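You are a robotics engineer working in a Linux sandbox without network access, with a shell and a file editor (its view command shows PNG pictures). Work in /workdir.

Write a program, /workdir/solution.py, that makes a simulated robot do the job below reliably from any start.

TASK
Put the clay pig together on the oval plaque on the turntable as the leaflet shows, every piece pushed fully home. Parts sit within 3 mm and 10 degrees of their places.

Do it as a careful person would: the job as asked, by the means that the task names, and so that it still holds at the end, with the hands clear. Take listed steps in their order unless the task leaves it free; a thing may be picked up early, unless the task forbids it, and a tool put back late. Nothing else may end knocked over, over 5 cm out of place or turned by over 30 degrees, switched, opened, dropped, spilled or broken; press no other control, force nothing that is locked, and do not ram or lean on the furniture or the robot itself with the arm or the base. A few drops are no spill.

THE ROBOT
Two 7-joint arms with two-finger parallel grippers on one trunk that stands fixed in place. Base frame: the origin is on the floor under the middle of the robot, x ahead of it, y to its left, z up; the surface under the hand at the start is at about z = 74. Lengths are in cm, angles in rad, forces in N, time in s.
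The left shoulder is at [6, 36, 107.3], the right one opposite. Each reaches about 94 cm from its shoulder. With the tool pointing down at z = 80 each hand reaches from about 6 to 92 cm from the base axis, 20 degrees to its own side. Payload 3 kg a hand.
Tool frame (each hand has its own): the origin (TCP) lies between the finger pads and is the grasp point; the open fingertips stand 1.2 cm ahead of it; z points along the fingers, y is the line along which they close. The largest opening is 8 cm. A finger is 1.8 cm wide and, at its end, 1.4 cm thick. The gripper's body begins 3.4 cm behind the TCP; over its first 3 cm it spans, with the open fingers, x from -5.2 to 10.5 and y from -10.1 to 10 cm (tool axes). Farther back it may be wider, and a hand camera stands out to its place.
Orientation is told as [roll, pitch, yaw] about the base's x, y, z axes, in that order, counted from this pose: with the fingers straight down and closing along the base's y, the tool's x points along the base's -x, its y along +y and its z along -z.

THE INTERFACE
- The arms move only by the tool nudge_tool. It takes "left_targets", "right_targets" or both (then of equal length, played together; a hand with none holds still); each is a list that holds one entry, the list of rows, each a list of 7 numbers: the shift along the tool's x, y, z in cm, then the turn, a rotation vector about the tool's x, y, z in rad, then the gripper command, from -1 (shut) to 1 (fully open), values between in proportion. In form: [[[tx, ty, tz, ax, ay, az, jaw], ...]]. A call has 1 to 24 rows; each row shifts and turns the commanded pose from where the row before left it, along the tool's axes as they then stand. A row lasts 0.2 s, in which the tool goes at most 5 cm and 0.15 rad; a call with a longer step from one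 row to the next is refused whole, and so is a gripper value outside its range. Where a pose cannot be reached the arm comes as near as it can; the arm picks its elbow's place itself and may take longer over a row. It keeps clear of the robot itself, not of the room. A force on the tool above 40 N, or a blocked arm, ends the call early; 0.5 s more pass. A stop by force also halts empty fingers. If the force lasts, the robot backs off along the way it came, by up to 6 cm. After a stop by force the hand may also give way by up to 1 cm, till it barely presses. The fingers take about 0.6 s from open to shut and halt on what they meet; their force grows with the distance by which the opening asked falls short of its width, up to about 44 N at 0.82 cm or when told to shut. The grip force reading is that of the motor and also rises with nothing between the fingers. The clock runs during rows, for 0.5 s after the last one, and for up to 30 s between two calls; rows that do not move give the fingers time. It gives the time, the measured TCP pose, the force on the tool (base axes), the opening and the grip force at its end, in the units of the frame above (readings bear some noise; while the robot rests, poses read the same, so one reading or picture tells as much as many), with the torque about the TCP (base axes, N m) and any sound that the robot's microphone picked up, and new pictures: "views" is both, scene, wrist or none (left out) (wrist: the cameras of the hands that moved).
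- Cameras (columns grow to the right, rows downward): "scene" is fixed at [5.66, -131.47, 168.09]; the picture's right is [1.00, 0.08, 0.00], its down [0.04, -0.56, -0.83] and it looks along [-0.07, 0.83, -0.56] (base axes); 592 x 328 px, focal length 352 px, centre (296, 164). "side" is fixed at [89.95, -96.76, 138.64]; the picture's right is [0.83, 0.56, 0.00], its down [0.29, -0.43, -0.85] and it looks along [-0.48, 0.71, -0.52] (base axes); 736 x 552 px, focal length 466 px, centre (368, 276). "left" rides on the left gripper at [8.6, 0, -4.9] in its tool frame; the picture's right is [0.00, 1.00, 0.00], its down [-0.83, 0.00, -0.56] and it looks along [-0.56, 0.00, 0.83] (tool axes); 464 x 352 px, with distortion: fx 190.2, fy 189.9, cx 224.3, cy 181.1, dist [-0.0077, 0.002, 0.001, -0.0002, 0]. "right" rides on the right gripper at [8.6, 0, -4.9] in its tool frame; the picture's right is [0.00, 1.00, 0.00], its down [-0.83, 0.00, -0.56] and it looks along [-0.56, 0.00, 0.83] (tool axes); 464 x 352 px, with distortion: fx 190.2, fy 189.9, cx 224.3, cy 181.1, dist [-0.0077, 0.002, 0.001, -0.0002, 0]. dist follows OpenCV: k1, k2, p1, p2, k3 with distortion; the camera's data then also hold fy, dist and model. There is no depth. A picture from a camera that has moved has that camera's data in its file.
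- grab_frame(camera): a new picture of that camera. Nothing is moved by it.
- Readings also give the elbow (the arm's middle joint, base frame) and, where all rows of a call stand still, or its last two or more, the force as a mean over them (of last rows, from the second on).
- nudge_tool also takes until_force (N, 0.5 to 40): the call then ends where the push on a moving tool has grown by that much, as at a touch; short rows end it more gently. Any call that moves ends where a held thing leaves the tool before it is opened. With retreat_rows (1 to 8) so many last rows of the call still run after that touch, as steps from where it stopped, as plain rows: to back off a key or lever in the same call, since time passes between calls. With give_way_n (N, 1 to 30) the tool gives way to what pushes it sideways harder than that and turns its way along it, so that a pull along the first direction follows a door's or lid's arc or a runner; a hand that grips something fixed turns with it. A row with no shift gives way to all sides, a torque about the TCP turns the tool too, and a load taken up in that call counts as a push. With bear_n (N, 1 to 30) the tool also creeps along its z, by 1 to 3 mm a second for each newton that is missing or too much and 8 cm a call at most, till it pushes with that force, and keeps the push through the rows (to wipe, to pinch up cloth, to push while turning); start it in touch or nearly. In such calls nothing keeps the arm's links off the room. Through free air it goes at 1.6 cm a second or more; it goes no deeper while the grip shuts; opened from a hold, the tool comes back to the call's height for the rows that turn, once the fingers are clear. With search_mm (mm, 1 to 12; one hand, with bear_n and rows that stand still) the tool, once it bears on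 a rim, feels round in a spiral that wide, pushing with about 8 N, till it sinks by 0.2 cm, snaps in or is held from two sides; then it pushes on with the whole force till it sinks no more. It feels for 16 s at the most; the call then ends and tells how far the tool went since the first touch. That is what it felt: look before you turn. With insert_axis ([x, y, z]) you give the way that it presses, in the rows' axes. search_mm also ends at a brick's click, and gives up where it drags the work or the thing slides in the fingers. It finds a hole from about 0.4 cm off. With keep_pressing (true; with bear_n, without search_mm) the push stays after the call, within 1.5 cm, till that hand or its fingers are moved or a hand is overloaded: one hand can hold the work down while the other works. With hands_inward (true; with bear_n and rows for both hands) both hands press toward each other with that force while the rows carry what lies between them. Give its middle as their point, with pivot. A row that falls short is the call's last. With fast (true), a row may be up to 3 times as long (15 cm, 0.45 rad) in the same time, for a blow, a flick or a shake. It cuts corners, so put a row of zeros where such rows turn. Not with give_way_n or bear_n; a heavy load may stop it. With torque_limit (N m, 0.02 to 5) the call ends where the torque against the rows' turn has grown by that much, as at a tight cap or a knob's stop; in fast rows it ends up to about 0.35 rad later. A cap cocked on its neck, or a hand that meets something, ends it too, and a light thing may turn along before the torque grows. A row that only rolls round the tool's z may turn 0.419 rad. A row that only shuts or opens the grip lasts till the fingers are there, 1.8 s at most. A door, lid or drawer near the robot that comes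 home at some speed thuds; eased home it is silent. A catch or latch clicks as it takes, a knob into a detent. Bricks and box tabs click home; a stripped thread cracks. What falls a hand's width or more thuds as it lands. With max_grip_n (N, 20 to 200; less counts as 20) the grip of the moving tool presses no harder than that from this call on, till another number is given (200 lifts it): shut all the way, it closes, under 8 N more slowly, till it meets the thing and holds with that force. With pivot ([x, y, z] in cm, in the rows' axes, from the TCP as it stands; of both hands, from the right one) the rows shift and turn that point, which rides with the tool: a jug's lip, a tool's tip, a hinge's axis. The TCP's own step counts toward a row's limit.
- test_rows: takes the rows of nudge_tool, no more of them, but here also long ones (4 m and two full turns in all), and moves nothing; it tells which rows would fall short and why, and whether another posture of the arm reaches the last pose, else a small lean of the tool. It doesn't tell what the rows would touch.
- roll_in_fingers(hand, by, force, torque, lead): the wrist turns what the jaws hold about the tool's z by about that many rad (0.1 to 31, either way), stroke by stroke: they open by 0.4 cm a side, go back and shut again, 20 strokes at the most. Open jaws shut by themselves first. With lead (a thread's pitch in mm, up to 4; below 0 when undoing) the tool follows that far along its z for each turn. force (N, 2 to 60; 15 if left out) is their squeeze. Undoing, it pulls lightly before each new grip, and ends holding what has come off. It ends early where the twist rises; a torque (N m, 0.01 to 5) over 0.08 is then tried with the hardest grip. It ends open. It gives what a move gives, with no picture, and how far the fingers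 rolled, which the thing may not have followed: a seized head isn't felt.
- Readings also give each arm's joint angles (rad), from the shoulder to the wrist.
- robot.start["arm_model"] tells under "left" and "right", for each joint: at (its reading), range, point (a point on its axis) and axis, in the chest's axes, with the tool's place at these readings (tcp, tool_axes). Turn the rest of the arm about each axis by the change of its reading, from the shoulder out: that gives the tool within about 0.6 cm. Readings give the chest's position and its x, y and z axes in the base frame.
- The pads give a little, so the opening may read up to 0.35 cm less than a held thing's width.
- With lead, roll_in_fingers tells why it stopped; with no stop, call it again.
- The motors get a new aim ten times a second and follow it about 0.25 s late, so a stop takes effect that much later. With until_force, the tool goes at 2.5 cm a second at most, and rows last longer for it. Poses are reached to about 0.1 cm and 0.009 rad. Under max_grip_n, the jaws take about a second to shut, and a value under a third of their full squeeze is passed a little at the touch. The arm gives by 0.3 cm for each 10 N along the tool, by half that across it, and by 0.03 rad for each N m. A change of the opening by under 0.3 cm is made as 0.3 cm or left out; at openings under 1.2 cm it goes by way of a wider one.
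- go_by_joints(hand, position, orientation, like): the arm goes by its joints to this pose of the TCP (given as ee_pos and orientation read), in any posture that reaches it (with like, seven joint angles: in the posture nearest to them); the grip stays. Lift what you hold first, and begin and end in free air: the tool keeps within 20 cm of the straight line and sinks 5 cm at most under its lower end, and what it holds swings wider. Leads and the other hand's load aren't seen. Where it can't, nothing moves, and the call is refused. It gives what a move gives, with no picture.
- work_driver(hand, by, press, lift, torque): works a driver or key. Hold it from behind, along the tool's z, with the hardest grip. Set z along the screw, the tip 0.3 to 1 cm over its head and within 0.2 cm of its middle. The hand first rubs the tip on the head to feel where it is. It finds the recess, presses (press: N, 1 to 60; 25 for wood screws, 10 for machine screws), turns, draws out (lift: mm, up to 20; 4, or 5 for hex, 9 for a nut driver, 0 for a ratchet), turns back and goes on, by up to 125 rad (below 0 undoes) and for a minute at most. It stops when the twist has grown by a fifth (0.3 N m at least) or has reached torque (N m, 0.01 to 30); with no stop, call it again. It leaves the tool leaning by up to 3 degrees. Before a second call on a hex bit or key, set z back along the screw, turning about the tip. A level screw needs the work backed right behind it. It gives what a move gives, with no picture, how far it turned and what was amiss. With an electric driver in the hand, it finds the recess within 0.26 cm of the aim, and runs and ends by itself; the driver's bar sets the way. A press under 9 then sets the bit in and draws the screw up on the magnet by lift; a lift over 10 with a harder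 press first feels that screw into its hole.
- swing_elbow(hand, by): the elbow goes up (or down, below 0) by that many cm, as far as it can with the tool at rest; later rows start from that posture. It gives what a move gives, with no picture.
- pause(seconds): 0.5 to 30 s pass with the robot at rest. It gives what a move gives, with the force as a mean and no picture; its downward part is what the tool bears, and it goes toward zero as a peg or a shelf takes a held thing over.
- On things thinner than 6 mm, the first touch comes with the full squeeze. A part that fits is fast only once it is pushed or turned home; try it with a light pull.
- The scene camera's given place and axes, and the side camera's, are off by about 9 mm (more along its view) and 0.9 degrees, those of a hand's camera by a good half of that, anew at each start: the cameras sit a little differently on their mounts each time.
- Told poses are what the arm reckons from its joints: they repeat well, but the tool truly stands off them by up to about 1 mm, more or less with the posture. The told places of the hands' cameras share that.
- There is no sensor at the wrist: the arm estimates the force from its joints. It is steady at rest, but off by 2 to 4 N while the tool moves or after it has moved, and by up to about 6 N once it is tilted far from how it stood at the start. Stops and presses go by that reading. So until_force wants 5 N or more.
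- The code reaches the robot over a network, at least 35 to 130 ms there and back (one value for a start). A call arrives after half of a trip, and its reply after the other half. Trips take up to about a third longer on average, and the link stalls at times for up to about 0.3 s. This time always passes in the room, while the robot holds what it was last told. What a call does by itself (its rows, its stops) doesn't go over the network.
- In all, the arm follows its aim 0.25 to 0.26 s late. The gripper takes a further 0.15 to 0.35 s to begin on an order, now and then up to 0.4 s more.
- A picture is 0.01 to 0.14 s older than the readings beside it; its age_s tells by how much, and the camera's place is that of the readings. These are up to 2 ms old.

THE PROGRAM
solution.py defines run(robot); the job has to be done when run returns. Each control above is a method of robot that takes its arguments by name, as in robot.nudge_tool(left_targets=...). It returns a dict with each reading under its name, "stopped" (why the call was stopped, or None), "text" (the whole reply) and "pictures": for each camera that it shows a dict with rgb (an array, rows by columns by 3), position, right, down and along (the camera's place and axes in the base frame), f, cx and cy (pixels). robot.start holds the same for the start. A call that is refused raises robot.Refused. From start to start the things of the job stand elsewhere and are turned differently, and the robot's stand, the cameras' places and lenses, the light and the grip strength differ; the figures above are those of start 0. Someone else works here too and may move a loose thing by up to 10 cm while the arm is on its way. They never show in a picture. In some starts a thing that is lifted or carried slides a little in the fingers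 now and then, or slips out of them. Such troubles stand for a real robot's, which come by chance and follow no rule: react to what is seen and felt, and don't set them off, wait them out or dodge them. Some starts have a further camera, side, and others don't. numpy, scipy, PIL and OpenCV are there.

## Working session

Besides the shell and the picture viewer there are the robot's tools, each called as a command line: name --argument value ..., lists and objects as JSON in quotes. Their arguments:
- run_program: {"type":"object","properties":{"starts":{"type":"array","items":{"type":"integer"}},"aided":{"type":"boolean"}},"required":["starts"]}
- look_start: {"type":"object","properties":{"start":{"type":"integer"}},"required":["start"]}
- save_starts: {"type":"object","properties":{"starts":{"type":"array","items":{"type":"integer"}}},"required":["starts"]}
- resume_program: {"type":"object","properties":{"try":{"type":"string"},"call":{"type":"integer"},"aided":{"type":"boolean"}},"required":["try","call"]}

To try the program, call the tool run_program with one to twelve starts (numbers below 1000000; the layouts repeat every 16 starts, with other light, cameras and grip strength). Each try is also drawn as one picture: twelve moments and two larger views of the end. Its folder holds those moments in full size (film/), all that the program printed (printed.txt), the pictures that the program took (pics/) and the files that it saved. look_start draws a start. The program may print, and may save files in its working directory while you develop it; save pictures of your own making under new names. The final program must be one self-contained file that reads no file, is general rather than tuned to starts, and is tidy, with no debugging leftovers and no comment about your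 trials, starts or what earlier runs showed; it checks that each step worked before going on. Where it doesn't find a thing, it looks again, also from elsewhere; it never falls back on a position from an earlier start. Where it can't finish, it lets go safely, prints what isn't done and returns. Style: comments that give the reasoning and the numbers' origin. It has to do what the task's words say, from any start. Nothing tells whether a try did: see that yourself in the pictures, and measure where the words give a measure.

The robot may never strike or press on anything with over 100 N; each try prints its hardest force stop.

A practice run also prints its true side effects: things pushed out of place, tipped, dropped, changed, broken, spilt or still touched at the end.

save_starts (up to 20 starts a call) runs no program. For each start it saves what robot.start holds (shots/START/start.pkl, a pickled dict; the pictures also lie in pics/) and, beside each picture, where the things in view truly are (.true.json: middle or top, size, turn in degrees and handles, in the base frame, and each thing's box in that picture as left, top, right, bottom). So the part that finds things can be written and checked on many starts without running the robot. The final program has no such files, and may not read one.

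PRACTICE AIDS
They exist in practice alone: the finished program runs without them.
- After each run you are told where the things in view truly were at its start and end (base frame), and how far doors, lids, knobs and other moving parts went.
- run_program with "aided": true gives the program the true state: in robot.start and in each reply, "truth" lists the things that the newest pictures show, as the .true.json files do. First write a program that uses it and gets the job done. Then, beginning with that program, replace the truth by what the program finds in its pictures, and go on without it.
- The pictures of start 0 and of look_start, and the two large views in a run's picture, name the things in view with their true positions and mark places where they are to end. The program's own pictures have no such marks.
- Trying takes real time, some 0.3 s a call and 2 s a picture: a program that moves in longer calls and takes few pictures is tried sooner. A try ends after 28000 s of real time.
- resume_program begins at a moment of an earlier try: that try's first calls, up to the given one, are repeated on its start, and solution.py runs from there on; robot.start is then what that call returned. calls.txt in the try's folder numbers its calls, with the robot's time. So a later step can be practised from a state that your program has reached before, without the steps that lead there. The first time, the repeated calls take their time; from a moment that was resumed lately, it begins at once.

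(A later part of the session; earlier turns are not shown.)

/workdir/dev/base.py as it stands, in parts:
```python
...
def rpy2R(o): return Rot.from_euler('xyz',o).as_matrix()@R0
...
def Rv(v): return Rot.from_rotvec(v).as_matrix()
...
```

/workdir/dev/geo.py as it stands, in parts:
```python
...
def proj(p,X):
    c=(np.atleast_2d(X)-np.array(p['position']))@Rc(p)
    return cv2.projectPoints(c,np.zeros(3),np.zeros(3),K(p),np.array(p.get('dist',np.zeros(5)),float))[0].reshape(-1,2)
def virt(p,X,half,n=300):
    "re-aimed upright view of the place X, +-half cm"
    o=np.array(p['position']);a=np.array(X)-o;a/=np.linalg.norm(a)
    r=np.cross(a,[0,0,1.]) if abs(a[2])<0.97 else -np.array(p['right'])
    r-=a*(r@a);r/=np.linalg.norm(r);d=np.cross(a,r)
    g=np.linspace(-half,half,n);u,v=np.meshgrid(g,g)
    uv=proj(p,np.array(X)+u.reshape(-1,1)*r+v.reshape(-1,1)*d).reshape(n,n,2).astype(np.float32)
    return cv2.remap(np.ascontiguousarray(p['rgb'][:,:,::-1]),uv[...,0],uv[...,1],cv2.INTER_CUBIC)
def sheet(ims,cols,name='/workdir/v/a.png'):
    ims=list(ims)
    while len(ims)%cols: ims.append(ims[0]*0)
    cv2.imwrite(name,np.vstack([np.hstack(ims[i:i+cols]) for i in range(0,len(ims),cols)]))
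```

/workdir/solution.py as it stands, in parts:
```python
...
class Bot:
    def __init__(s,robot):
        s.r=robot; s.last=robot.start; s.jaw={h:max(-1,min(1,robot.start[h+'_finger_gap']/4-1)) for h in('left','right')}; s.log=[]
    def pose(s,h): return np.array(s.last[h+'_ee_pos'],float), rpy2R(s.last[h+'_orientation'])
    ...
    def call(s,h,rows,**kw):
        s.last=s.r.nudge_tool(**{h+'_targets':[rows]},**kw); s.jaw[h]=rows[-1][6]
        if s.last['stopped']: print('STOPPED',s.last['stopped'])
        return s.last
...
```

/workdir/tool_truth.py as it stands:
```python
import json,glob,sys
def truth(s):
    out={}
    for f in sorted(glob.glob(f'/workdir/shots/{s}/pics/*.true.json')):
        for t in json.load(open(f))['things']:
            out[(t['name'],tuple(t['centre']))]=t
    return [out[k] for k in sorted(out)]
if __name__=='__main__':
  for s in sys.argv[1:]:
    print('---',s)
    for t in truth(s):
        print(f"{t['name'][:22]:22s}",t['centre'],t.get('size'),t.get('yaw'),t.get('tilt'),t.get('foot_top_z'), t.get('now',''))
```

View /workdir/v/a.png

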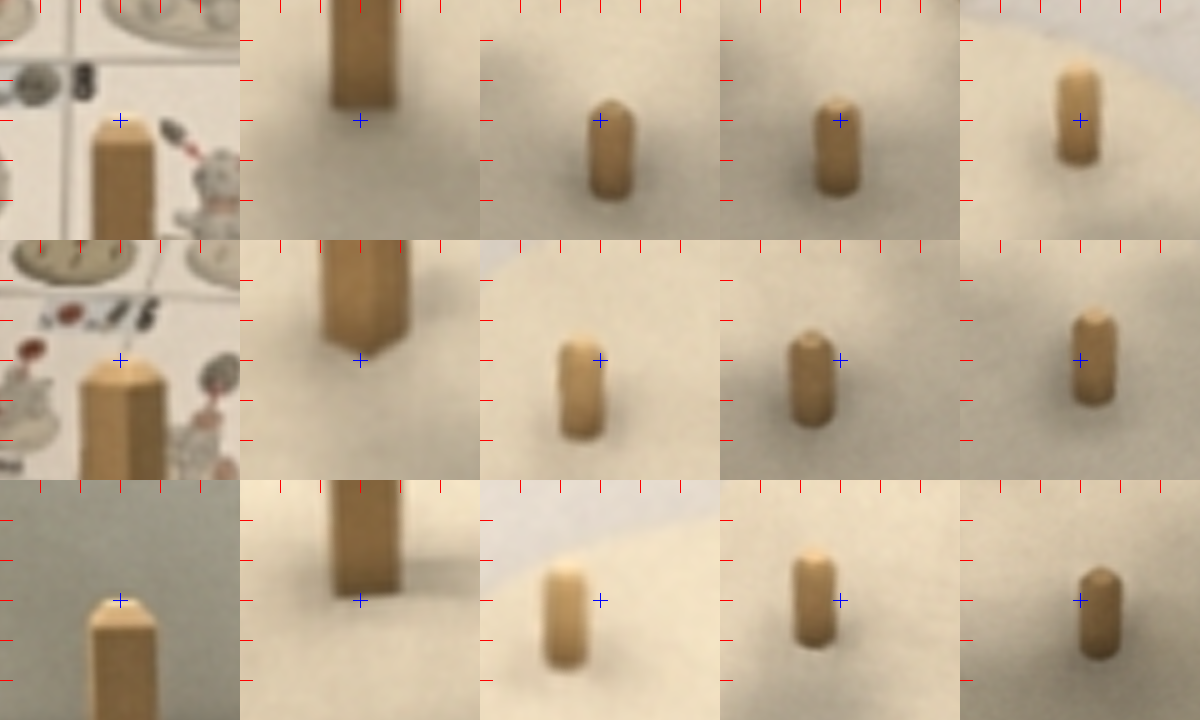

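```bash
cd /workdir; python3 - <<'E'
import sys;sys.path.insert(0,'dev')
from base import *
S=pickle.load(open('shots/0/start.pkl','rb'))
L=pickle.load(open('runs/006_start0/log.pkl','rb'))+pickle.load(open('runs/005_start0/log.pkl','rb'))
def fk(m,q):
    R=np.eye(3);t=np.zeros(3);pts=[];ax=[]
    for a,p,dq in zip(np.array(m['axis']),np.array(m['point']),np.array(q)-m['at']):
        pts.append(R@p+t);ax.append(R@a)
        r=Rv(a/np.linalg.norm(a)*dq);t=t+R@(p-r@p);R=R@r
    return R@m['tcp']+t+[0,0,107.3],R@np.array(m['tool_axes']).T,np.array(pts),np.array(ax)
for h in['left','right']:
    m=S['arm_model'][h];E=[]
    for l in L:
        r=l['read'];p,R,_,_=fk(m,r[h+'_joint angles'])
        E.append(np.r_[p-r[h+'_ee_pos'],Rot.from_matrix(R@rpy2R(r[h+'_orientation']).T).as_rotvec()])
    print(h,np.abs(E).max(0).round(3),np.std(E,0).round(3))
    p,R,pts,ax=fk(m,np.zeros(7));print(p.round(2),R.round(3));print(np.c_[pts.round(2),ax.round(3)])
for s in range(16):
    S=pickle.load(open(f'shots/{s}/start.pkl','rb'));print(s,S['left_ee_pos'],S['right_ee_pos'],S['chest position'],S['arm_model']['left']['point'][0],S['pictures']['right']['f'],S['pictures']['right']['cx'],S['pictures']['left']['f'],S['pictures']['right']['rgb'].shape[:2],S['pictures']['right']['dist'][:2])
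E
```

```text
left [0.113 0.113 0.092 0.002 0.003 0.003] [0.038 0.042 0.037 0.001 0.001 0.001]
[ -2.81  35.99 198.01] [[ 1. -0. -0.]
 [ 0.  1. -0.]
 [ 0.  0.  1.]]
[[ 6.   36.    0.    0.    0.   -1.  ]
 [ 6.   36.    0.    0.    1.    0.  ]
 [ 6.   36.   31.6   0.   -0.   -1.  ]
 [14.24 36.   31.6  -0.    1.    0.  ]
 [ 5.99 35.99 70.01  0.    0.   -1.  ]
 [ 5.99 35.99 70.01 -0.    1.    0.  ]
 [-2.81 36.   80.71  0.    0.   -1.  ]]
right [0.064 0.129 0.083 0.002 0.003 0.003] [0.028 0.048 0.04  0.001 0.001 0.001]
[ -2.8 -36.  198. ] [[ 1.  0. -0.]
 [-0.  1. -0.]
 [ 0.  0.  1.]]
[[  6.   -36.     0.     0.     0.     1.  ]
 [  6.   -36.     0.     0.     1.     0.  ]
 [  6.   -36.    31.6   -0.     0.     1.  ]
 [ 14.25 -36.01  31.6    0.     1.     0.  ]
 [  6.   -36.    70.    -0.    -0.     1.  ]
 [  6.   -36.    70.     0.     1.     0.  ]
 [ -2.8  -36.    80.7   -0.    -0.     1.  ]]
0 [47.64, 28.99, 113.76] [52.58, -14.84, 112.64] [0.01, 0.01, 107.3] [6.0, 36.0, 0.0] 190.2 224.3 190.2 (352, 464) [-0.0077  0.002 ]
1 [49.2, 24.89, 109.45] [52.46, -22.51, 110.67] [0.01, 0.0, 107.31] [6.0, 36.0, 0.0] 190.2 224.3 190.2 (352, 464) [-0.0077  0.002 ]
2 [59.9, 16.71, 115.42] [58.6, -33.91, 109.96] [-0.01, 0.01, 107.29] [6.0, 36.0, 0.0] 190.2 224.3 190.2 (352, 464) [-0.0077  0.002 ]
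3 [66.9, 12.69, 114.23] [47.79, -26.02, 109.41] [0.01, -0.01, 107.3] [6.0, 36.0, 0.0] 190.2 224.3 190.2 (352, 464) [-0.0077  0.002 ]
4 [49.32, 21.82, 113.27] [62.44, -24.64, 107.39] [-0.0, -0.01, 107.3] [6.0, 36.0, 0.0] 190.2 224.3 190.2 (352, 464) [-0.0077  0.002 ]
5 [51.52, 11.55, 105.64] [55.43, -37.29, 105.85] [-0.0, -0.03, 107.28] [6.0, 36.0, 0.0] 190.2 224.3 190.2 (352, 464) [-0.0077  0.002 ]
6 [54.15, 24.99, 114.95] [56.54, -19.02, 115.11] [0.01, 0.01, 107.31] [6.0, 36.0, 0.0] 190.2 224.3 190.2 (352, 464) [-0.0077  0.002 ]
7 [47.62, 24.15, 108.09] [67.62, -11.17, 114.61] [0.01, -0.01, 107.3] [6.0, 36.0, 0.0] 190.2 224.3 190.2 (352, 464) [-0.0077  0.002 ]
8 [59.69, 17.4, 112.91] [58.32, -35.71, 115.16] [-0.01, 0.0, 107.29] [6.0, 36.0, 0.0] 190.2 224.3 190.2 (352, 464) [-0.0077  0.002 ]
9 [61.21, 18.97, 107.33] [53.11, -25.51, 114.69] [0.0, -0.0, 107.3] [6.0, 36.0, 0.0] 190.2 224.3 190.2 (352, 464) [-0.0077  0.002 ]
10 [52.35, 23.53, 106.5] [59.48, -26.71, 107.14] [-0.01, -0.01, 107.28] [6.0, 36.0, 0.0] 190.2 224.3 190.2 (352, 464) [-0.0077  0.002 ]
11 [50.8, 24.03, 112.66] [62.52, -23.14, 115.18] [-0.0, -0.0, 107.29] [6.0, 36.0, 0.0] 190.2 224.3 190.2 (352, 464) [-0.0077  0.002 ]
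12 [50.45, 13.01, 105.69] [57.91, -26.28, 110.37] [0.01, 0.01, 107.29] [6.0, 36.0, 0.0] 190.2 224.3 190.2 (352, 464) [-0.0077  0.002 ]
13 [59.01, 13.88, 110.45] [51.04, -37.93, 115.19] [-0.0, 0.0, 107.29] [6.0, 36.0, 0.0] 190.2 224.3 190.2 (352, 464) [-0.0077  0.002 ]
14 [45.95, 27.46, 107.58] [56.69, -17.71, 109.3] [-0.0, 0.01, 107.31] [6.0, 36.0, 0.0] 190.2 224.3 190.2 (352, 464) [-0.0077  0.002 ]
15 [60.6, 33.25, 113.48] [58.86, -16.78, 109.22] [0.01, -0.0, 107.28] [6.0, 36.0, 0.0] 190.2 224.3 190.2 (352, 464) [-0.0077  0.002 ]
```

```bash
cd /workdir; mkdir -p src; cat > src/a_maths.py <<'E'
import itertools
from dataclasses import dataclass, field

import cv2
import numpy as np
from scipy import ndimage, optimize
from scipy.spatial.transform import Rotation

# ----------------------------------------------------------------------------------------------
# Poses: 4 x 4 matrices, cm and rad
# ----------------------------------------------------------------------------------------------
DEG = np.pi / 180
EX, EY, EZ = np.eye(3)
TOOL_DOWN = np.diag([-1.0, 1.0, -1.0])      # the tool's axes at roll = pitch = yaw = 0
HANDS = ("left", "right")


def unit(v):
    v = np.asarray(v, float)
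    return v / np.maximum(np.linalg.norm(v, axis=-1, keepdims=True), 1e-12)


def turn(vector):
    return Rotation.from_rotvec(np.asarray(vector, float)).as_matrix()


def turn_vector(matrix):
    return Rotation.from_matrix(matrix).as_rotvec()


def about(axis, angles):
    """Rotation matrices about coordinate axis 0, 1 or 2, for an array of angles."""
    angles = np.asarray(angles, float)
    i, j = (axis + 1) % 3, (axis + 2) % 3
    out = np.zeros(angles.shape + (3, 3))
    out[..., axis, axis] = 1
    out[..., i, i] = out[..., j, j] = np.cos(angles)
    out[..., j, i] = np.sin(angles)
    out[..., i, j] = -out[..., j, i]
    return out


def pose(rot=np.eye(3), at=(0, 0, 0)):
    rot, at = np.asarray(rot, float), np.asarray(at, float)
    out = np.zeros(np.broadcast_shapes(rot.shape[:-2], at.shape[:-1]) + (4, 4))
    out[..., :3, :3], out[..., :3, 3], out[..., 3, 3] = rot, at, 1
    return out


def inverse(T):
    rot = np.swapaxes(T[..., :3, :3], -1, -2)
    return pose(rot, -(rot @ T[..., :3, 3:])[..., 0])


def place(T, points):
    """The points (n x 3, or one) as they lie when their frame has the pose T (one, or a stack)."""
    points = np.asarray(points, float)
    if points.ndim == 1:
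        return T[..., :3, :3] @ points + T[..., :3, 3]
    return points @ np.swapaxes(T[..., :3, :3], -1, -2) + T[..., None, :3, 3]


def shifted(T, by):
    out = np.array(T)
    out[..., :3, 3] += by
    return out


def frame_from(z, x_near):
    """Axes with the given z, and x as near as may be to x_near."""
    z = unit(z)
    y = unit(np.cross(z, x_near))
    return np.stack([np.cross(y, z), y, np.broadcast_to(z, y.shape)], -1)


def angle_between(a, b):
    return np.arccos(np.clip(np.sum(unit(a) * unit(b), -1), -1, 1))


def turn_between(A, B):
    return np.arccos(np.clip((np.sum(A[..., :3, :3] * B[..., :3, :3], (-1, -2)) - 1) / 2, -1, 1))


def wrap(angle):
    return (angle + np.pi) % (2 * np.pi) - np.pi


def blend(A, B, shares):
    """Poses on the straight way from A to B."""
    shares = np.asarray(shares, float)[:, None]
    swing = turn_vector(A[:3, :3].T @ B[:3, :3])
    return pose(A[:3, :3] @ turn(shares * swing), A[:3, 3] + shares * (B[:3, 3] - A[:3, 3]))


E
cat > src/b_kin.py <<'E'
# ----------------------------------------------------------------------------------------------
# The arms' kinematics. The lengths are those of robot.start["arm_model"] with all joints at zero,
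# where the arm stands straight up and its joints turn about z, y, z, y, z, y, z.
# ----------------------------------------------------------------------------------------------
UPPER_ARM = np.array([8.25, 0, 31.6])       # shoulder to elbow
FOREARM = np.array([-8.25, 0, 38.4])        # elbow to wrist
WRIST_TO_TCP = np.array([-8.8, 0, 20.7])
JOINT_MARGIN = 0.12                         # kept from each joint's end, so that short moves still fit


class Arm:
    def __init__(self, hand, start):
        model = start["arm_model"][hand]
        self.hand = hand
        self.side = 1 if hand == "left" else -1
        self.shoulder = np.add(start["chest position"], model["point"][0])
        self.sign = np.where(np.arange(7) % 2, 1, np.sign(model["axis"][0][2]))
        self.low, self.high = np.array(model["range"]).T

    def links(self, q):
        """The frames of the elbow, the forearm's end, the wrist and the tool, for joint angles q."""
        a = np.asarray(q) * self.sign
        upper = about(2, a[..., 0]) @ about(1, a[..., 1]) @ about(2, a[..., 2])
        lower = upper @ about(1, a[..., 3])
        twisted = lower @ about(2, a[..., 4])
        wrist = twisted @ about(1, a[..., 5])
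        elbow_at = self.shoulder + upper @ UPPER_ARM
        wrist_at = elbow_at + lower @ FOREARM
        return (pose(lower, elbow_at), pose(twisted, wrist_at), pose(wrist, wrist_at),
                pose(wrist @ about(2, a[..., 6]), wrist_at + wrist @ WRIST_TO_TCP))

    def tool(self, q):
        return self.links(q)[3]

    def postures(self, T, samples=110):
        """All joint angles that give the tool the pose T. With the last joint fixed the rest
        follows in closed form, so that joint is stepped through its range."""
        last = np.linspace(self.low[6], self.high[6], samples) * self.sign[6]
        wrist = T[:3, :3] @ about(2, -last)
        reach = T[:3, 3] - wrist @ WRIST_TO_TCP - self.shoulder
        upper, fore = np.linalg.norm(UPPER_ARM), np.linalg.norm(FOREARM)
        cosine = (np.sum(reach ** 2, 1) - upper ** 2 - fore ** 2) / (2 * upper * fore)
        bend = (np.arccos(np.clip(cosine, -1, 1)) + np.arctan2(UPPER_ARM[0], UPPER_ARM[2])
                - np.arctan2(FOREARM[0], FOREARM[2]))
        in_forearm = about(1, -bend) @ UPPER_ARM + FOREARM
        in_wrist = np.einsum("nji,nj->ni", wrist, reach)
        sine = -in_wrist[:, 1] / np.minimum(in_forearm[:, 0], -1e-6)
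        keep = np.flatnonzero((np.abs(cosine) < 0.985) & (np.abs(sine) < 1))   # never quite stretched
        twist = np.arcsin(sine[keep])
        twist, keep = np.r_[twist, wrap(np.pi - twist)], np.r_[keep, keep]
        nod = wrap(np.arctan2(in_forearm[keep, 0] * np.cos(twist), in_forearm[keep, 2])
                   - np.arctan2(in_wrist[keep, 0], in_wrist[keep, 2]))
        r = wrist[keep] @ about(1, -nod) @ about(2, -twist) @ about(1, -bend[keep])
        lean = np.arccos(np.clip(r[:, 2, 2], -1, 1))
        first, third = np.arctan2(r[:, 1, 2], r[:, 0, 2]), np.arctan2(r[:, 2, 1], -r[:, 2, 0])
        rest = np.c_[bend[keep], twist, nod, last[keep]]
        q = np.r_[np.c_[first, lean, third, rest],
                  np.c_[wrap(first + np.pi), -lean, wrap(third + np.pi), rest]] * self.sign
        return q[np.all((q > self.low + JOINT_MARGIN) & (q < self.high - JOINT_MARGIN), 1)]

    def awkwardness(self, q):
        """Small for an elbow that stands up over the line from shoulder to wrist, for an arm that is
        not stretched and for joints far from their ends."""
        room = np.minimum(q - self.low, self.high - q)
        return (0.5 * q[..., 0] ** 2 + 0.8 * q[..., 2] ** 2 + 0.3 * q[..., 4] ** 2
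                + 6 * np.sum(np.maximum(0.5 - room, 0) ** 2, -1)
                + 6 * np.maximum(1.15 - q[..., 3], 0) ** 2)

    def follow(self, q, poses):
        """Joint angles along a run of tool poses when each step moves the joints least, as the
        robot's own straight moves roughly do; None where that leaves the joints' ranges."""
        out = []
        for T in poses:
            for _ in range(8):
                near = self.tool(q + np.r_[np.zeros((1, 7)), 1e-4 * np.eye(7)])
                miss = np.c_[(T[:3, 3] - near[:, :3, 3]) / 30,
                             turn_vector(T[:3, :3] @ np.swapaxes(near[:, :3, :3], 1, 2))]
                if np.linalg.norm(miss[0]) < 1e-3:
                    break
                slope = (miss[0] - miss[1:]).T / 1e-4
                q = q + slope.T @ np.linalg.solve(slope @ slope.T + 1e-4 * np.eye(6), miss[0])
            else:
                return None
            if np.any(q < self.low + 0.03) or np.any(q > self.high - 0.03) or q[3] < 0.7:
                return None
            out.append(q)
        return np.array(out)


E
cat > dev/t_kin.py <<'E'
exec(open('/workdir/src/a_maths.py').read()+open('/workdir/src/b_kin.py').read())
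import pickle,time
S=pickle.load(open('/workdir/shots/0/start.pkl','rb'))
L=pickle.load(open('/workdir/runs/006_start0/log.pkl','rb'))
def T_of(r,h): return pose(Rotation.from_euler('xyz',r[h+'_orientation']).as_matrix()@TOOL_DOWN,r[h+'_ee_pos'])
for h in HANDS:
    A=Arm(h,S);E=[]
    for l in L:
        T=T_of(l['read'],h);E.append(A.tool(np.array(l['read'][h+'_joint angles']))[:3,3]-T[:3,3])
    print(np.mean(E,0).round(3),np.std(E,0).round(3))
    T=pose(TOOL_DOWN,[60,0,85]);t=time.time();q=A.postures(T);print(len(q),time.time()-t,np.abs(A.tool(q)-T).max(),q[A.awkwardness(q).argmin()].round(2))
    prev=None
    for l in L:
        r=l['read']
        if l['hand']!=h: prev=None;continue
        if prev is not None and not r['stopped']:
            f=A.follow(np.array(prev[h+'_joint angles']),blend(T_of(prev,h),T_of(r,h),np.linspace(0,1,12)[1:]))
            print(None if f is None else (f[-1]-r[h+'_joint angles']).round(2), (np.array(r[h+'_joint angles'])-prev[h+'_joint angles']).round(2)) if h=='right' else 0
        prev=r
E
python3 dev/t_kin.py
```

```text
[ 0.013  0.019 -0.002] [0.027 0.043 0.036]
36 0.00044798851013183594 5.240252676230739e-14 [ 0.37  0.61  0.23  1.82 -0.2   0.74  0.71]
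[0.018 0.011 0.008] [0.03  0.044 0.039]
36 0.00027680397033691406 4.263256414560601e-14 [ 0.37  0.61  0.23  1.82 -0.2   0.74  0.71]
[ 0.  0. -0.  0.  0. -0. -0.] [ 0.48 -0.31 -0.48  0.72 -0.78 -0.82  0.83]
[-0.    0.    0.    0.   -0.01  0.    0.01] [-1.08  0.08  0.98  0.08  0.19 -0.25 -1.19]
[-0.    0.01  0.   -0.   -0.01  0.    0.01] [-0.51  0.57  0.63 -0.27  0.04  0.64 -1.07]
[-0.01  0.01  0.01 -0.   -0.01  0.01  0.01] [ 0.61 -0.17 -0.3  -0.48 -0.1   0.56  0.28]
[-0.   -0.   -0.    0.    0.   -0.01 -0.  ] [-0.26  0.07  0.2   0.1   0.02  0.   -0.78]
[ 0.1  -0.04 -0.1   0.01  0.1  -0.04 -0.06] [-0.32 -0.42 -0.37  0.73  0.03 -0.61  2.03]
None [-0.44 -0.1   0.36  0.3  -1.53 -0.19  1.38]
None [-0.15  1.28  0.38  0.06 -0.02  1.59  0.05]
None [-0.  0.  0. -0. -0. -0. -0.]
[-0.07  0.23  0.03  0.02 -0.07  0.21 -0.06] [-0.28 -0.39 -0.2  -0.05  0.45 -1.29 -1.84]
[-0.01  0.03  0.05 -0.   -0.05  0.02  0.01] [ 0.98  0.15 -0.12 -1.61  0.53  0.61  0.13]
[-0.    0.    0.01 -0.   -0.    0.01 -0.  ] [-0.41 -0.22 -0.04  0.74 -0.38 -0.52  0.46]
[-0.  0.  0. -0. -0.  0. -0.] [-0.07  0.2   0.15 -0.04  0.32  0.06 -1.18]
[-0.01  0.05  0.05 -0.   -0.06  0.04  0.02] [ 0.1  -0.02  0.02 -0.14  0.21  0.29 -0.75]
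[ 0.01 -0.02 -0.03  0.    0.03 -0.02 -0.01] [ 0.18 -0.3  -0.34 -0.05 -0.1  -0.1   2.54]
```

```bash
cd /workdir; cat > dev/x_base.py <<'E'
import sys,pickle,time
class Tee:
    def __init__(s): s.f=open('log.txt','w',buffering=1)
    def write(s,t): s.f.write(t)
    def flush(s): pass
np.set_printoptions(precision=3,suppress=True,linewidth=160)
def T_of(r,h): return pose(Rotation.from_euler('xyz',r[h+'_orientation']).as_matrix()@TOOL_DOWN,r[h+'_ee_pos'])
def dirn(az,el): return np.array([np.cos(el*DEG)*np.cos(az*DEG),np.cos(el*DEG)*np.sin(az*DEG),np.sin(el*DEG)])
class X:
    def __init__(s,robot):
        sys.stdout=Tee()
        s.r=robot;s.last=robot.start;s.log=[]
        S=pickle.load(open('/workdir/shots/0/start.pkl','rb'))
        s.arm={h:Arm(h,S) for h in HANDS}
        s.jaw={h:1. if robot.start[h+'_finger_gap']>7.5 else (-1. if robot.start[h+'_gripper_force']>15 else robot.start[h+'_finger_gap']/4-1) for h in HANDS}
    def T(s,h): return T_of(s.last,h)
    def q(s,h): return np.array(s.last[h+'_joint angles'])
    def rep(s,h,tag,T=None):
        r=s.last;M=s.T(h)
        e='' if T is None else f" err {M[:3,3]-T[:3,3]} {turn_vector(M[:3,:3]@T[:3,:3].T)}"
        print(f"{r['t']:6.1f} {h[0]} {tag} at {M[:3,3]}{e} F {r[h+'_force']} M {r[h+'_moment']} gap {r[h+'_finger_gap']} {r[h+'_gripper_force']}",r['stopped'] or '',r.get('sound',''))
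    def goto(s,h,T,q=None):
        A=s.arm[h]
        if q is None:
            Q=A.postures(T);q=Q[(A.awkwardness(Q)+0.02*np.sum((Q-s.q(h))**2,1)).argmin()]
        q0=s.q(h);n=int(np.ceil(np.abs(q-q0).max()/1.2))
        for i in range(1,n+1):
            qi=q0+(q-q0)*i/n;Ti=A.tool(qi) if i<n else T
            s.last=s.r.go_by_joints(hand=h,position=Ti[:3,3].tolist(),orientation=Rotation.from_matrix(Ti[:3,:3]@TOOL_DOWN).as_euler('xyz').tolist(),like=qi.tolist())
        s.rep(h,f'goto dq {np.abs(s.q(h)-q).max():.2f}',T)
    def rows(s,h,T,step=4,A=None,jaw=None):
        A=s.T(h) if A is None else A
        n=int(max(1,np.ceil(np.linalg.norm(T[:3,3]-A[:3,3])/step),np.ceil(turn_between(A,T)/0.12)))
        P=blend(A,T,np.linspace(0,1,n+1));d=inverse(P[:-1])@P[1:]
        return np.c_[d[:,:3,3],turn_vector(d[:,:3,:3]),np.full(n,s.jaw[h] if jaw is None else jaw)].tolist()
    def call(s,h,rows,**kw):
        s.last=s.r.nudge_tool(**{h+'_targets':[rows]},**kw);s.jaw[h]=rows[-1][6];return s.last
    def move(s,h,T,step=4,tag='move',**kw):
        s.call(h,s.rows(h,T,step),**kw);s.rep(h,tag,T)
    def grip(s,h,gap,**kw):
        s.call(h,[[0]*6+[gap/4-1]],**kw);s.rep(h,'grip')
    def shot(s,h,tag=''):
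        r=s.r.grab_frame(camera=h)
        s.log.append(dict(tag=tag,hand=h,pic=r['pictures'][h],read={k:v for k,v in s.last.items() if k not in('pictures','text')},truth=r.get('truth')))
        pickle.dump(s.log,open('log.pkl','wb'))
        return r
    def true(s,h,*names):
        r=s.shot(h,'true')
        for t in r.get('truth') or []:
            if any(n in t['name'] for n in names): print('   TRUE',t['name'],t['centre'],t.get('yaw'),t.get('tilt'),t.get('now',''))
E
cat > dev/e5.py <<'E'
def run(robot):
    x=X(robot);h='left'
    x.goto('right',pose(TOOL_DOWN,[45,-40,105]))
    R=frame_from(dirn(0,-45),EZ)
    G=pose(R,[72.15,23.05,77.5])
    pre=shifted(G,[-3,0,9])
    x.goto(h,shifted(pre,[0,0,8]))
    x.move(h,pre)
    for i in range(3): x.move(h,pre,tag='again')
    x.call(h,[[0]*6+[1]]);x.rep(h,'zero',pre)
    x.call(h,[[0.05,0,0,0,0,0,1]]);x.rep(h,'x.05',pre)
    x.call(h,[[0,0.05,0,0,0,0,1]]);x.rep(h,'y.05',pre)
    x.call(h,[[0,0,0.05,0,0,0,1]]);x.rep(h,'z.05',pre)
    x.last=robot.pause(seconds=1);x.rep(h,'pause',pre)
    x.shot(h,'pre')
    x.move(h,G,step=2);x.move(h,G);x.shot(h,'at')
    x.grip(h,0);print(x.last['text']);x.true(h,'body')
    x.move(h,shifted(G,[0,0,19]));x.true(h,'body')
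    top=shifted(G,np.array([66.3,0,90.9])-[72.1,23,74.9])
    x.move(h,shifted(top,[0,0,2]));x.move(h,shifted(top,[0,0,.4]),step=1);x.move(h,shifted(top,[0,0,.4]));x.true(h,'body')
    for d in [.2,.5,1,2,3,4,5,6,7,7.5,8,8.3,8.6,8.9]:
        x.move(h,shifted(top,[0,0,-d]),step=.2,tag=f'in {d}',until_force=25)
        if x.last['stopped']: break
    print(x.last['text'])
    x.true(h,'body','plate','plaque')
E
cat src/a_maths.py src/b_kin.py dev/x_base.py dev/e5.py > solution.py
```

```text
(no output)
```

run_program --starts '[0]' --aided true

```text
start 0: the program ran to its end; ended at 30 s after 28 calls; force stops 1, the hardest at 42 N; side effects: pig body is still touched; picture: runs/007_start0/film.png
truly, at the start (base frame, cm): clay arm middle [47.9, -26.5, 76.0], turned -102.0 degrees; clay arm middle [75.4, -32.4, 75.7], turned 146.0 degrees; curly clay tail middle [80.6, -3.2, 75.6], turned -109.0 degrees; clay pig body middle [72.1, 23.0, 77.6], turned -90.0 degrees; clay collar middle [73.7, 15.0, 75.4], turned 116.0 degrees; clay snout middle [51.2, -22.8, 76.2], turned 179.0 degrees; pointed clay hat middle [52.6, -29.5, 76.9], turned -30.0 degrees; clay ear middle [76.0, -39.6, 75.5], turned 124.0 degrees; clay ear middle [75.7, -36.0, 75.5], turned 17.0 degrees; clay pig head middle [72.1, 34.0, 77.2], turned -90.0 degrees; clay trotter middle [56.5, 40.8, 75.9], turned 61.0 degrees; clay trotter middle [79.7, 8.4, 75.9], turned -107.0 degrees; clay apple middle [79.7, 37.9, 76.1], turned 115.0 degrees; oval clay plaque middle [65.1, 0.0, 85.9], turned -90.0 degrees; figure turntable plate middle [65.1, 0.0, 80.3], turned to 0.0 degrees (shut 0.0, open 360.0); dowel block middle [64.1, -28.0, 75.8], turned -90.0 degrees
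truly, at the end (base frame, cm): clay arm middle [47.9, -26.5, 76.0], turned -102.0 degrees; clay arm middle [75.4, -32.4, 75.7], turned 146.0 degrees; curly clay tail middle [80.6, -3.2, 75.6], turned -109.0 degrees; clay pig body middle [65.9, 0.0, 93.6], turned -88.0 degrees; clay collar middle [73.7, 15.0, 75.4], turned 116.0 degrees; clay snout middle [51.2, -22.8, 76.2], turned 179.0 degrees; pointed clay hat middle [52.6, -29.5, 76.9], turned -30.0 degrees; clay ear middle [76.0, -39.6, 75.5], turned 124.0 degrees; clay ear middle [75.7, -36.0, 75.5], turned 17.0 degrees; clay pig head middle [72.1, 34.0, 77.2], turned -90.0 degrees; clay trotter middle [56.5, 40.8, 75.9], turned 61.0 degrees; clay trotter middle [79.7, 8.4, 75.9], turned -107.0 degrees; clay apple middle [79.7, 37.9, 76.1], turned 115.0 degrees; oval clay plaque middle [65.5, -0.4, 85.9], turned -87.0 degrees; figure turntable plate middle [65.5, -0.4, 80.3], turned to 0.1 degrees (shut 0.0, open 360.0); figure turntable middle [65.5, -0.4, 77.1], turned -87.0 degrees
truly, parts that move: figure turntable plate turns from 0 (shut) to 360 (open) degrees: 0 at the start, -4.6 to 0.8 on the way, 0.1 at the end
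```

```bash
cd /workdir; cat > lastlog <<'E'
#!/bin/bash
d=$(ls -d /workdir/runs/* | sort | tail -1); cat $d/log.txt
E
chmod +x lastlog; ./lastlog | grep -v -e '^right_' -e '^chest' -e 'elbow' -e 'joint' | cut -c1-230
```

```text
   2.3 r goto dq 0.01 at [ 45.09 -39.96 105.02] err [0.09 0.04 0.02] [-0.003  0.    -0.004] F [-1.1, 0.8, 0.4] M [0.12, -0.07, 0.09] gap 8.01 0.1  
   9.0 l goto dq 0.07 at [69.16 23.   94.5 ] err [ 0.01 -0.05  0.  ] [ 0.  0. -0.] F [0.7, 1.9, 0.5] M [-0.23, 0.33, -0.07] gap 8.01 0.0  
  10.1 l move at [69.15 23.11 86.58] err [0.   0.06 0.08] [ 0.001 -0.002  0.001] F [0.3, 1.1, -0.8] M [-0.05, 0.01, -0.05] gap 8.01 0.1  
  10.9 l again at [69.16 22.98 86.39] err [ 0.01 -0.07 -0.11] [ 0.     0.    -0.002] F [0.8, 0.9, -1.1] M [-0.13, 0.12, -0.01] gap 8.01 0.0  
  11.7 l again at [69.14 23.12 86.51] err [-0.01  0.07  0.01] [-0.  0.  0.] F [0.1, 1.0, -1.0] M [-0.16, -0.02, -0.1] gap 8.01 0.0  
  12.5 l again at [69.15 23.11 86.52] err [0.   0.06 0.02] [-0.  0.  0.] F [0.4, 0.9, -1.3] M [-0.14, 0.0, -0.07] gap 8.01 0.1  
  13.3 l zero at [69.15 23.11 86.51] err [0.   0.06 0.01] [-0.  0.  0.] F [0.2, 0.8, -1.1] M [-0.12, -0.02, -0.1] gap 8.01 0.1  
  14.0 l x.05 at [69.15 23.11 86.52] err [0.   0.06 0.02] [-0.  0.  0.] F [0.3, 0.9, -1.1] M [-0.11, 0.03, -0.09] gap 8.01 0.1  
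  14.8 l y.05 at [69.15 23.   86.52] err [ 0.   -0.05  0.02] [-0.  0.  0.] F [-0.6, 0.9, -0.3] M [-0.11, 0.04, -0.03] gap 8.01 0.1  
  15.6 l z.05 at [69.14 23.01 86.51] err [-0.01 -0.04  0.01] [-0.  0.  0.] F [-0.7, 1.0, -0.3] M [-0.11, 0.04, -0.04] gap 8.01 0.2  
  17.2 l pause at [69.15 23.01 86.52] err [ 0.   -0.04  0.02] [-0.  0.  0.] F [-0.7, 1.0, -0.3] M [-0.1, 0.06, -0.03] gap 8.01 0.1  
  18.8 l move at [72.49 23.2  78.54] err [0.34 0.15 1.04] [-0.05   0.002  0.003] F [0.4, 6.0, 18.0] M [-1.9, 0.95, 0.08] gap 8.01 0.2  
  19.6 l move at [72.45 23.69 78.22] err [0.3  0.64 0.72] [-0.03   0.001  0.004] F [4.3, 19.2, 25.9] M [-2.76, 1.1, -0.46] gap 8.01 0.0  
  21.6 l grip at [72.4 23.5 78.2] F [3.3, 16.8, 27.7] M [-2.27, 1.06, -0.05] gap 5.43 44.1  
t: 21.6
left_ee_pos: [72.4, 23.5, 78.2]
left_orientation: [0.045, 0.784, -3.108]
left_force: [3.3, 16.8, 27.7]
left_mean force: [3.14, 17.78, 26.36]
left_moment: [-2.27, 1.06, -0.05]
left_finger_gap: 5.43
left_gripper_force: 44.1
   TRUE clay pig body [71.9, 23.4, 77.7] -88.0 0 
  23.2 l move at [71.5  21.04 94.58] err [-0.65 -2.01 -1.92] [ 0.079 -0.003 -0.006] F [0.4, 1.1, -4.9] M [0.09, -0.06, -0.12] gap 5.43 44.0  
   TRUE clay pig body [71.0, 21.0, 94.1] -89.0 7 
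  25.1 l move at [66.41  0.02 95.54] err [ 0.06 -0.03  0.04] [ 0.001 -0.002  0.005] F [-0.3, 1.3, -2.3] M [-0.01, 0.11, 0.04] gap 5.43 44.4  
  26.0 l move at [66.44  0.04 94.2 ] err [ 0.09 -0.01  0.3 ] [-0.004 -0.006 -0.005] F [-1.2, 0.4, 2.0] M [-0.12, -0.09, 0.08] gap 5.43 43.7  
  26.8 l move at [66.44  0.05 94.2 ] err [ 0.09 -0.    0.3 ] [ 0.    -0.002  0.006] F [-0.6, 2.1, 9.9] M [-0.03, 0.0, 0.0] gap 5.43 44.0  
   TRUE clay pig body [66.0, 0.0, 93.7] -88.0 2 
  28.5 l in 0.2 at [66.4   0.05 94.19] err [ 0.05 -0.    0.89] [-0.008 -0.011 -0.003] F [0.6, 2.6, 27.1] M [-0.02, 0.02, 0.13] gap 5.43 43.9  
  29.9 l in 0.5 at [66.4   0.06 94.15] err [0.05 0.01 1.15] [-0.011 -0.009 -0.001] F [-1.2, 3.1, 1.9] M [-0.25, 0.08, -0.12] gap 5.43 44.3 stopped in row 5 (left hand): the force on the tool passed its limit at 42 N (the readings 
t: 29.9
left_ee_pos: [66.4, 0.06, 94.15]
left_orientation: [0.016, 0.794, -3.131]
left_force: [-1.2, 3.1, 1.9]
left_moment: [-0.25, 0.08, -0.12]
left_finger_gap: 5.43
left_gripper_force: 44.3
stops so far: 1, the hardest at 42 N
stopped in row 5 (left hand): the force on the tool passed its limit at 42 N (the readings are from after the stop); the commanded pose is now the measured one
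   TRUE clay pig body [65.9, 0.0, 93.6] -88.0 7 
   TRUE oval clay plaque [65.5, -0.4, 85.9] -87.0 0 
   TRUE figure turntable plate [65.5, -0.4, 80.3] None None 0.1
```

```bash
cd /workdir
python3 - <<'E'
import sys;sys.path.insert(0,'dev');sys.path.insert(0,'.')
from geo import *
from tool_truth import truth
import collections
rows=collections.defaultdict(list)
for s in range(16):
    S=pickle.load(open(f'shots/{s}/start.pkl','rb'))['pictures'];T={t['name']:np.array(t['centre']) for t in truth(s)}
    P=T['oval clay plaque']*[1,1,0]
    pts={'table':[P+[a,b,74.9] for a in(-17,-12,-7) for b in (-45,-18,20,30,43)],'plate':[P+[-10,b,80.9] for b in(-4,0,4)],'block':[P+[-4,-28+b,76.7] for b in(-3,3)],'clay':[P+[6,23,79.5],P+[7,34,78.5]],'plaque':[P+[-1,-2.5,82.2],P+[-4.5,0,82.2]],'red':[T['clay apple']]}
    for h in['left','right']:
        p=S[h];im=np.log(cv2.blur(p['rgb'].astype(np.float32),(3,3))+4);v={}
        for k,X in pts.items():
            uv=proj(p,np.array(X)).round().astype(int);ok=(uv[:,0]>3)&(uv[:,0]<460)&(uv[:,1]>3)&(uv[:,1]<235)
            if ok.any(): c=np.median(im[uv[ok,1],uv[ok,0]],0);v[k]=np.array([c.mean(),c[0]-c[1],c[1]-c[2]])
        for k in v: rows[k].append(v[k]);rows[k+'-table'].append(v[k]-v['table'])
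np.set_printoptions(precision=2,suppress=True)
for k,v in sorted(rows.items()): print(k,len(v),'L,R-G,G-B',np.percentile(v,5,axis=0),np.median(v,0),np.percentile(v,95,axis=0))
L=pickle.load(open('runs/006_start0/log.pkl','rb'))
ims=[]
for l in [[l for l in L if l['tag']=='ears'][1],[l for l in L if l['tag']=='trio'][1]]:
    im=l['pic']['rgb'][20:230,110:350].astype(np.float32);g=np.log(im+4)
    for a in [im[:,:,::-1],(g[...,0]-g[...,1])*255/0.9+20,(g[...,1]-g[...,2])*255/0.7+20]:
        a=np.clip(a,0,255).astype(np.uint8);a=a if a.ndim==3 else cv2.cvtColor(a,cv2.COLOR_GRAY2BGR);ims.append(cv2.resize(a,None,fx=2,fy=2,interpolation=cv2.INTER_NEAREST))
sheet(ims,3)
E
```

```text
block 20 L,R-G,G-B [5.11 0.09 0.27] [5.19 0.15 0.31] [5.28 0.19 0.34]
block-table 20 L,R-G,G-B [ 0.4  -0.09 -0.1 ] [ 0.5  -0.07 -0.06] [ 0.61 -0.06 -0.02]
clay 29 L,R-G,G-B [ 4.93 -0.05  0.04] [5.17 0.01 0.08] [5.3  0.08 0.12]
clay-table 29 L,R-G,G-B [ 0.29 -0.23 -0.3 ] [ 0.47 -0.21 -0.29] [ 0.59 -0.16 -0.25]
plaque 32 L,R-G,G-B [ 5.31 -0.03  0.04] [5.44 0.02 0.09] [5.54 0.07 0.13]
plaque-table 32 L,R-G,G-B [ 0.64 -0.24 -0.33] [ 0.72 -0.2  -0.27] [ 0.84 -0.18 -0.23]
plate 29 L,R-G,G-B [ 5.33 -0.06 -0.01] [5.45 0.   0.02] [5.55 0.04 0.06]
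plate-table 29 L,R-G,G-B [ 0.67 -0.24 -0.39] [ 0.73 -0.22 -0.35] [ 0.82 -0.19 -0.31]
red 23 L,R-G,G-B [4.53 0.05 0.03] [4.83 0.46 0.32] [5.36 0.55 0.37]
red-table 23 L,R-G,G-B [-0.15 -0.21 -0.35] [ 0.16  0.24 -0.05] [ 0.65  0.31 -0.01]
table 32 L,R-G,G-B [4.58 0.16 0.31] [4.71 0.23 0.37] [4.84 0.29 0.41]
table-table 32 L,R-G,G-B [0. 0. 0.] [0. 0. 0.] [0. 0. 0.]
```

View /workdir/v/a.png

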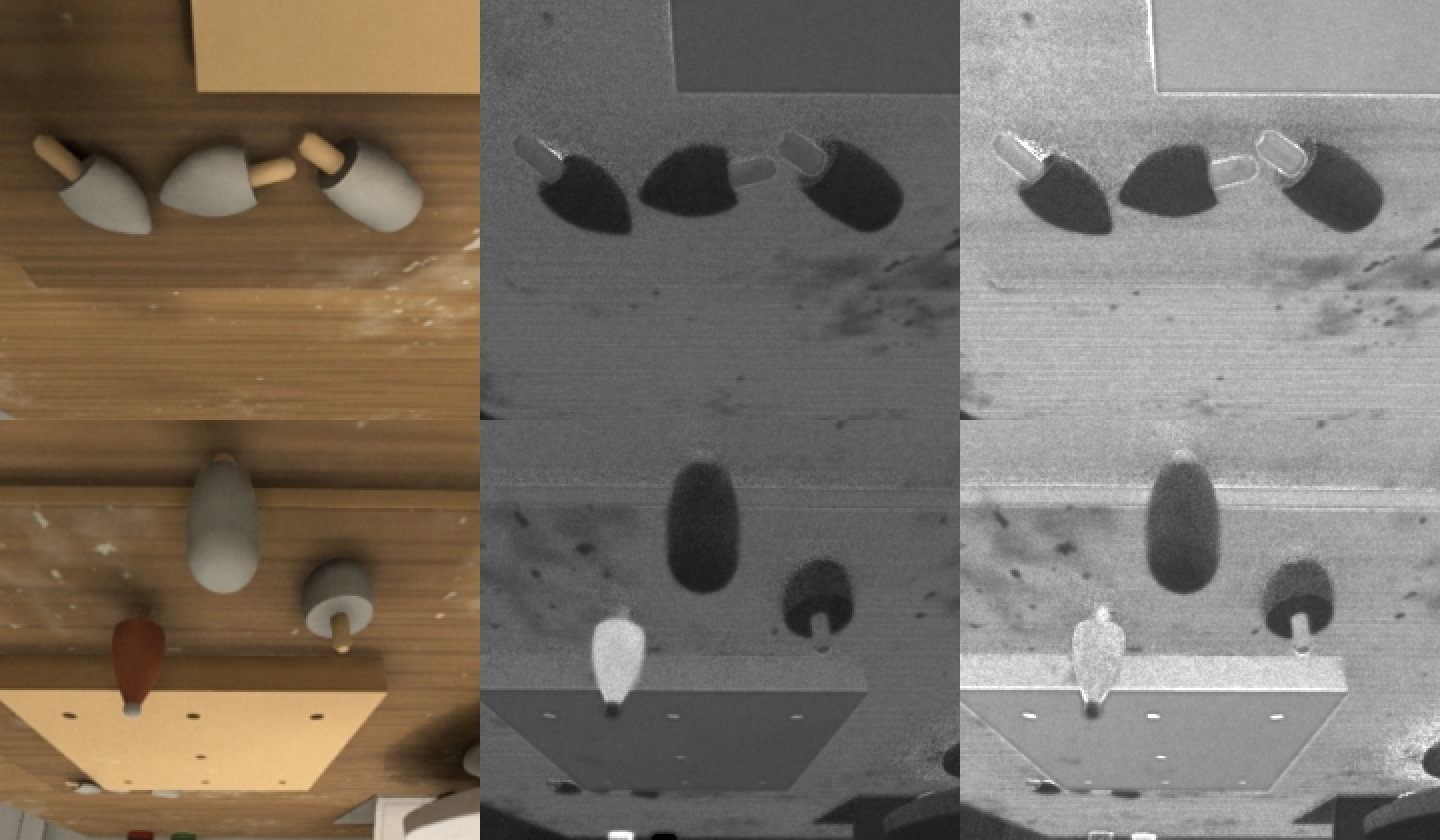

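```bash
cd /workdir; cat >> dev/x_base.py <<'E'
CAM=np.array([8.6,0,-4.9])
def lookat(target,dist,az,pitch,off):
    R=about(2,az*DEG)@about(1,-pitch*DEG)@TOOL_DOWN
    a=(34.3-off)*DEG
    return pose(R,np.array(target,float)-R@(CAM+dist*np.array([-np.sin(a),0,np.cos(a)])))
E
cat > dev/e6.py <<'E'
def run(robot):
    x=X(robot)
    def v(h,tag,t,d,az,pitch,off,zmin=0):
        T=lookat(t,d,az,pitch,off);T[2,3]=max(T[2,3],zmin)
        if not len(x.arm[h].postures(T)): print('no',tag,az);return
        x.goto(h,T);x.shot(h,tag)
    x.goto('left',pose(TOOL_DOWN,[45,30,105]))
    for az,el,d in [(0,56,20),(-70,56,20),(-140,56,20),(-40,85,20),(60,75,20),(0,35,22)]:
        v('right','cal',(59.1,-38,76.7),d,az,55.7-el,0)
    x.goto('right',pose(TOOL_DOWN,[50,-45,88]))
    for a in [(8.5,0,0,25),(10,0,30,15),(10,-60,25,15),(10,-120,15,15),(10,60,25,15)]: v('right','tail',(44.8,-44.5,75.6),*a)
    for a in [(8.5,0,0,25),(11,0,35,15),(11,-70,25,15),(11,70,25,15)]: v('right','snout',(52.9,-53.3,76.5),*a)
    x.goto('right',pose(TOOL_DOWN,[50,-35,105]))
    for a in [(10,0,0,25),(11,0,30,15),(11,-60,15,10),(11,-120,5,5)]: v('left','collar',(56.3,27.9,75.4),*a)
    x.goto('left',pose(TOOL_DOWN,[50,15,95]))
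    for a in [(11,0,0,25),(12,0,30,15),(12,-70,15,10),(12,-140,5,5)]: v('left','apple',(51.2,7.3,76.1),*a,84)
    x.goto('left',pose(TOOL_DOWN,[70,15,95]))
    for a in [(11,-60,-10,25),(12,-90,0,10),(12,-120,0,5),(12,-170,0,5)]: v('left','trot',(74.5,6.1,75.9),*a,84)
    for a in [(12,-60,0,20),(12,-90,10,10),(12,-130,0,5)]: v('left','trot2',(80.4,16.8,75),*a,83)
    x.goto('left',pose(about(2,-3)@TOOL_DOWN,[66,18,90]))
    for a in [(13,-180,0,0),(13,-150,5,0),(13,-210,5,0)]: v('left','back',(67.1,13,77.6),*a,84.5)
E
cat src/a_maths.py src/b_kin.py dev/x_base.py dev/e6.py > solution.py
```

```text
(no output)
```

run_program --starts '[2]'

```text
start 2: the program ran to its end; ended at 126 s after 94 calls; force stops 1, the hardest at 40 N; side effects: none; picture: runs/008_start2/film.png
truly, at the start (base frame, cm): clay arm middle [72.7, -40.6, 75.7], turned -25.0 degrees; clay arm middle [48.0, -47.8, 75.7], turned -158.0 degrees; curly clay tail middle [44.8, -44.5, 75.6], turned -175.0 degrees; clay pig body middle [67.1, 13.0, 77.6], turned -90.0 degrees; clay collar middle [56.3, 27.9, 75.4], turned -29.0 degrees; clay snout middle [52.9, -53.3, 76.2], turned -116.0 degrees; pointed clay hat middle [70.2, -44.8, 76.9], turned 39.0 degrees; clay ear middle [49.1, -33.6, 75.5], turned 16.0 degrees; clay ear middle [47.7, -43.5, 75.5], turned -86.0 degrees; clay pig head middle [67.1, 24.0, 77.2], turned -90.0 degrees; clay trotter middle [80.4, 16.8, 75.0], turned -1.0 degrees; clay trotter middle [74.5, 6.1, 75.9], turned -65.0 degrees; clay apple middle [51.2, 7.3, 76.1], turned 84.0 degrees; dowel block middle [59.1, -38.0, 75.8], turned -90.0 degrees; oval clay plaque middle [60.1, -10.0, 85.9], turned -90.0 degrees; figure turntable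 plate middle [60.1, -10.0, 80.3], turned to 0.0 degrees (shut 0.0, open 360.0)
truly, at the end (base frame, cm): clay arm middle [72.7, -40.6, 75.7], turned -25.0 degrees; clay arm middle [48.0, -47.8, 75.7], turned -158.0 degrees; curly clay tail middle [44.8, -44.4, 75.6], turned -173.0 degrees; clay pig body middle [67.1, 13.0, 77.6], turned -90.0 degrees; clay collar middle [56.3, 27.9, 75.4], turned -29.0 degrees; clay snout middle [52.9, -53.3, 76.2], turned -116.0 degrees; pointed clay hat middle [70.2, -44.8, 76.9], turned 39.0 degrees; clay ear middle [49.1, -33.6, 75.5], turned 16.0 degrees; clay ear middle [47.7, -43.5, 75.5], turned -86.0 degrees; clay pig head middle [67.1, 24.0, 77.2], turned -90.0 degrees; clay trotter middle [80.4, 16.8, 75.0], turned -1.0 degrees; clay trotter middle [74.5, 6.1, 75.9], turned -65.0 degrees; clay apple middle [51.2, 7.3, 76.1], turned 84.0 degrees; oval clay plaque middle [59.3, -9.0, 85.9], turned -74.0 degrees; figure turntable plate middle [59.9, -10.1, 80.3], turned to 15.1 degrees (shut 0.0, open 360.0); figure turntable middle [59.9, -10.1, 77.1], turned -91.0 degrees
truly, parts that move: figure turntable plate turns from 0 (shut) to 360 (open) degrees: 0 at the start, 0 to 15.1 on the way, 15.1 at the end
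```

```bash
cd /workdir; ./lastlog | grep -e stopped -e '^no' | cut -c1-250;  ./lastlog | grep -o 'dq.*err [^F]*' | sed 's/at.*err//' | head -12; python3 - <<'E'
import sys;sys.path.insert(0,'dev')
from geo import *
import glob
L=pickle.load(open(sorted(glob.glob('runs/*'))[-1]+'/log.pkl','rb'))
ims=[]
for tag,X,h in [('tail',(44.8,-44.5,75.6),2.4),('snout',(52.9,-53.3,76.5),2.2),('collar',(56.3,27.9,75.4),2.8),('apple',(51.2,7.3,76.1),2.2),('trot',(74.5,6.1,75.9),2.2),('trot2',(80.4,16.8,75),2.2),('back',(67.1,13,77.6),3.8)]:
    ims+=[virt(l['pic'],X,h,230) for l in L if l['tag']==tag]
sheet(ims,7)
E
```

```text
  98.3 l goto dq 0.77 at [54.26  5.82 82.  ] err [ 2.26 -1.48 -2.  ] [-0.056  0.401 -0.017] F [-0.3, 0.2, 1.2] M [-0.18, -0.02, -0.06] gap 7.99 0.0 stopped (left hand): the force on the tool passed its limit at 40 N (the readings are from after the s
no trot -60
no trot2 -60
dq 0.01  [-0.01 -0.05  0.05] [ 0.    -0.005  0.   ] 
dq 0.02  [-0.01  -0.02  -0.036] [ 0.    -0.002  0.004] 
dq 0.07  [-0.047  0.018  0.004] [-0.001 -0.004  0.002] 
dq 0.02  [-0.009 -0.027  0.034] [0.001 0.001 0.003] 
dq 0.00  [-0.043  0.009 -0.012] [ 0.    -0.002 -0.005] 
dq 0.01  [0.02  0.006 0.039] [-0.004 -0.     0.   ] 
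dq 0.04  [-0.016 -0.04   0.065] [-0.002 -0.002 -0.001] 
dq 0.17  [-0.01 -0.01  0.04] [0.003 0.    0.004] 
dq 0.01  [ 0.044 -0.08   0.022] [0.001 0.    0.002] 
dq 0.06  [-0.016  0.02  -0.017] [0.003 0.002 0.003] 
dq 0.04  [-0.02  -0.005 -0.021] [-0.001  0.004 -0.001] 
dq 0.00  [-0.     0.032  0.046] [-0.  0.  0.] 
```

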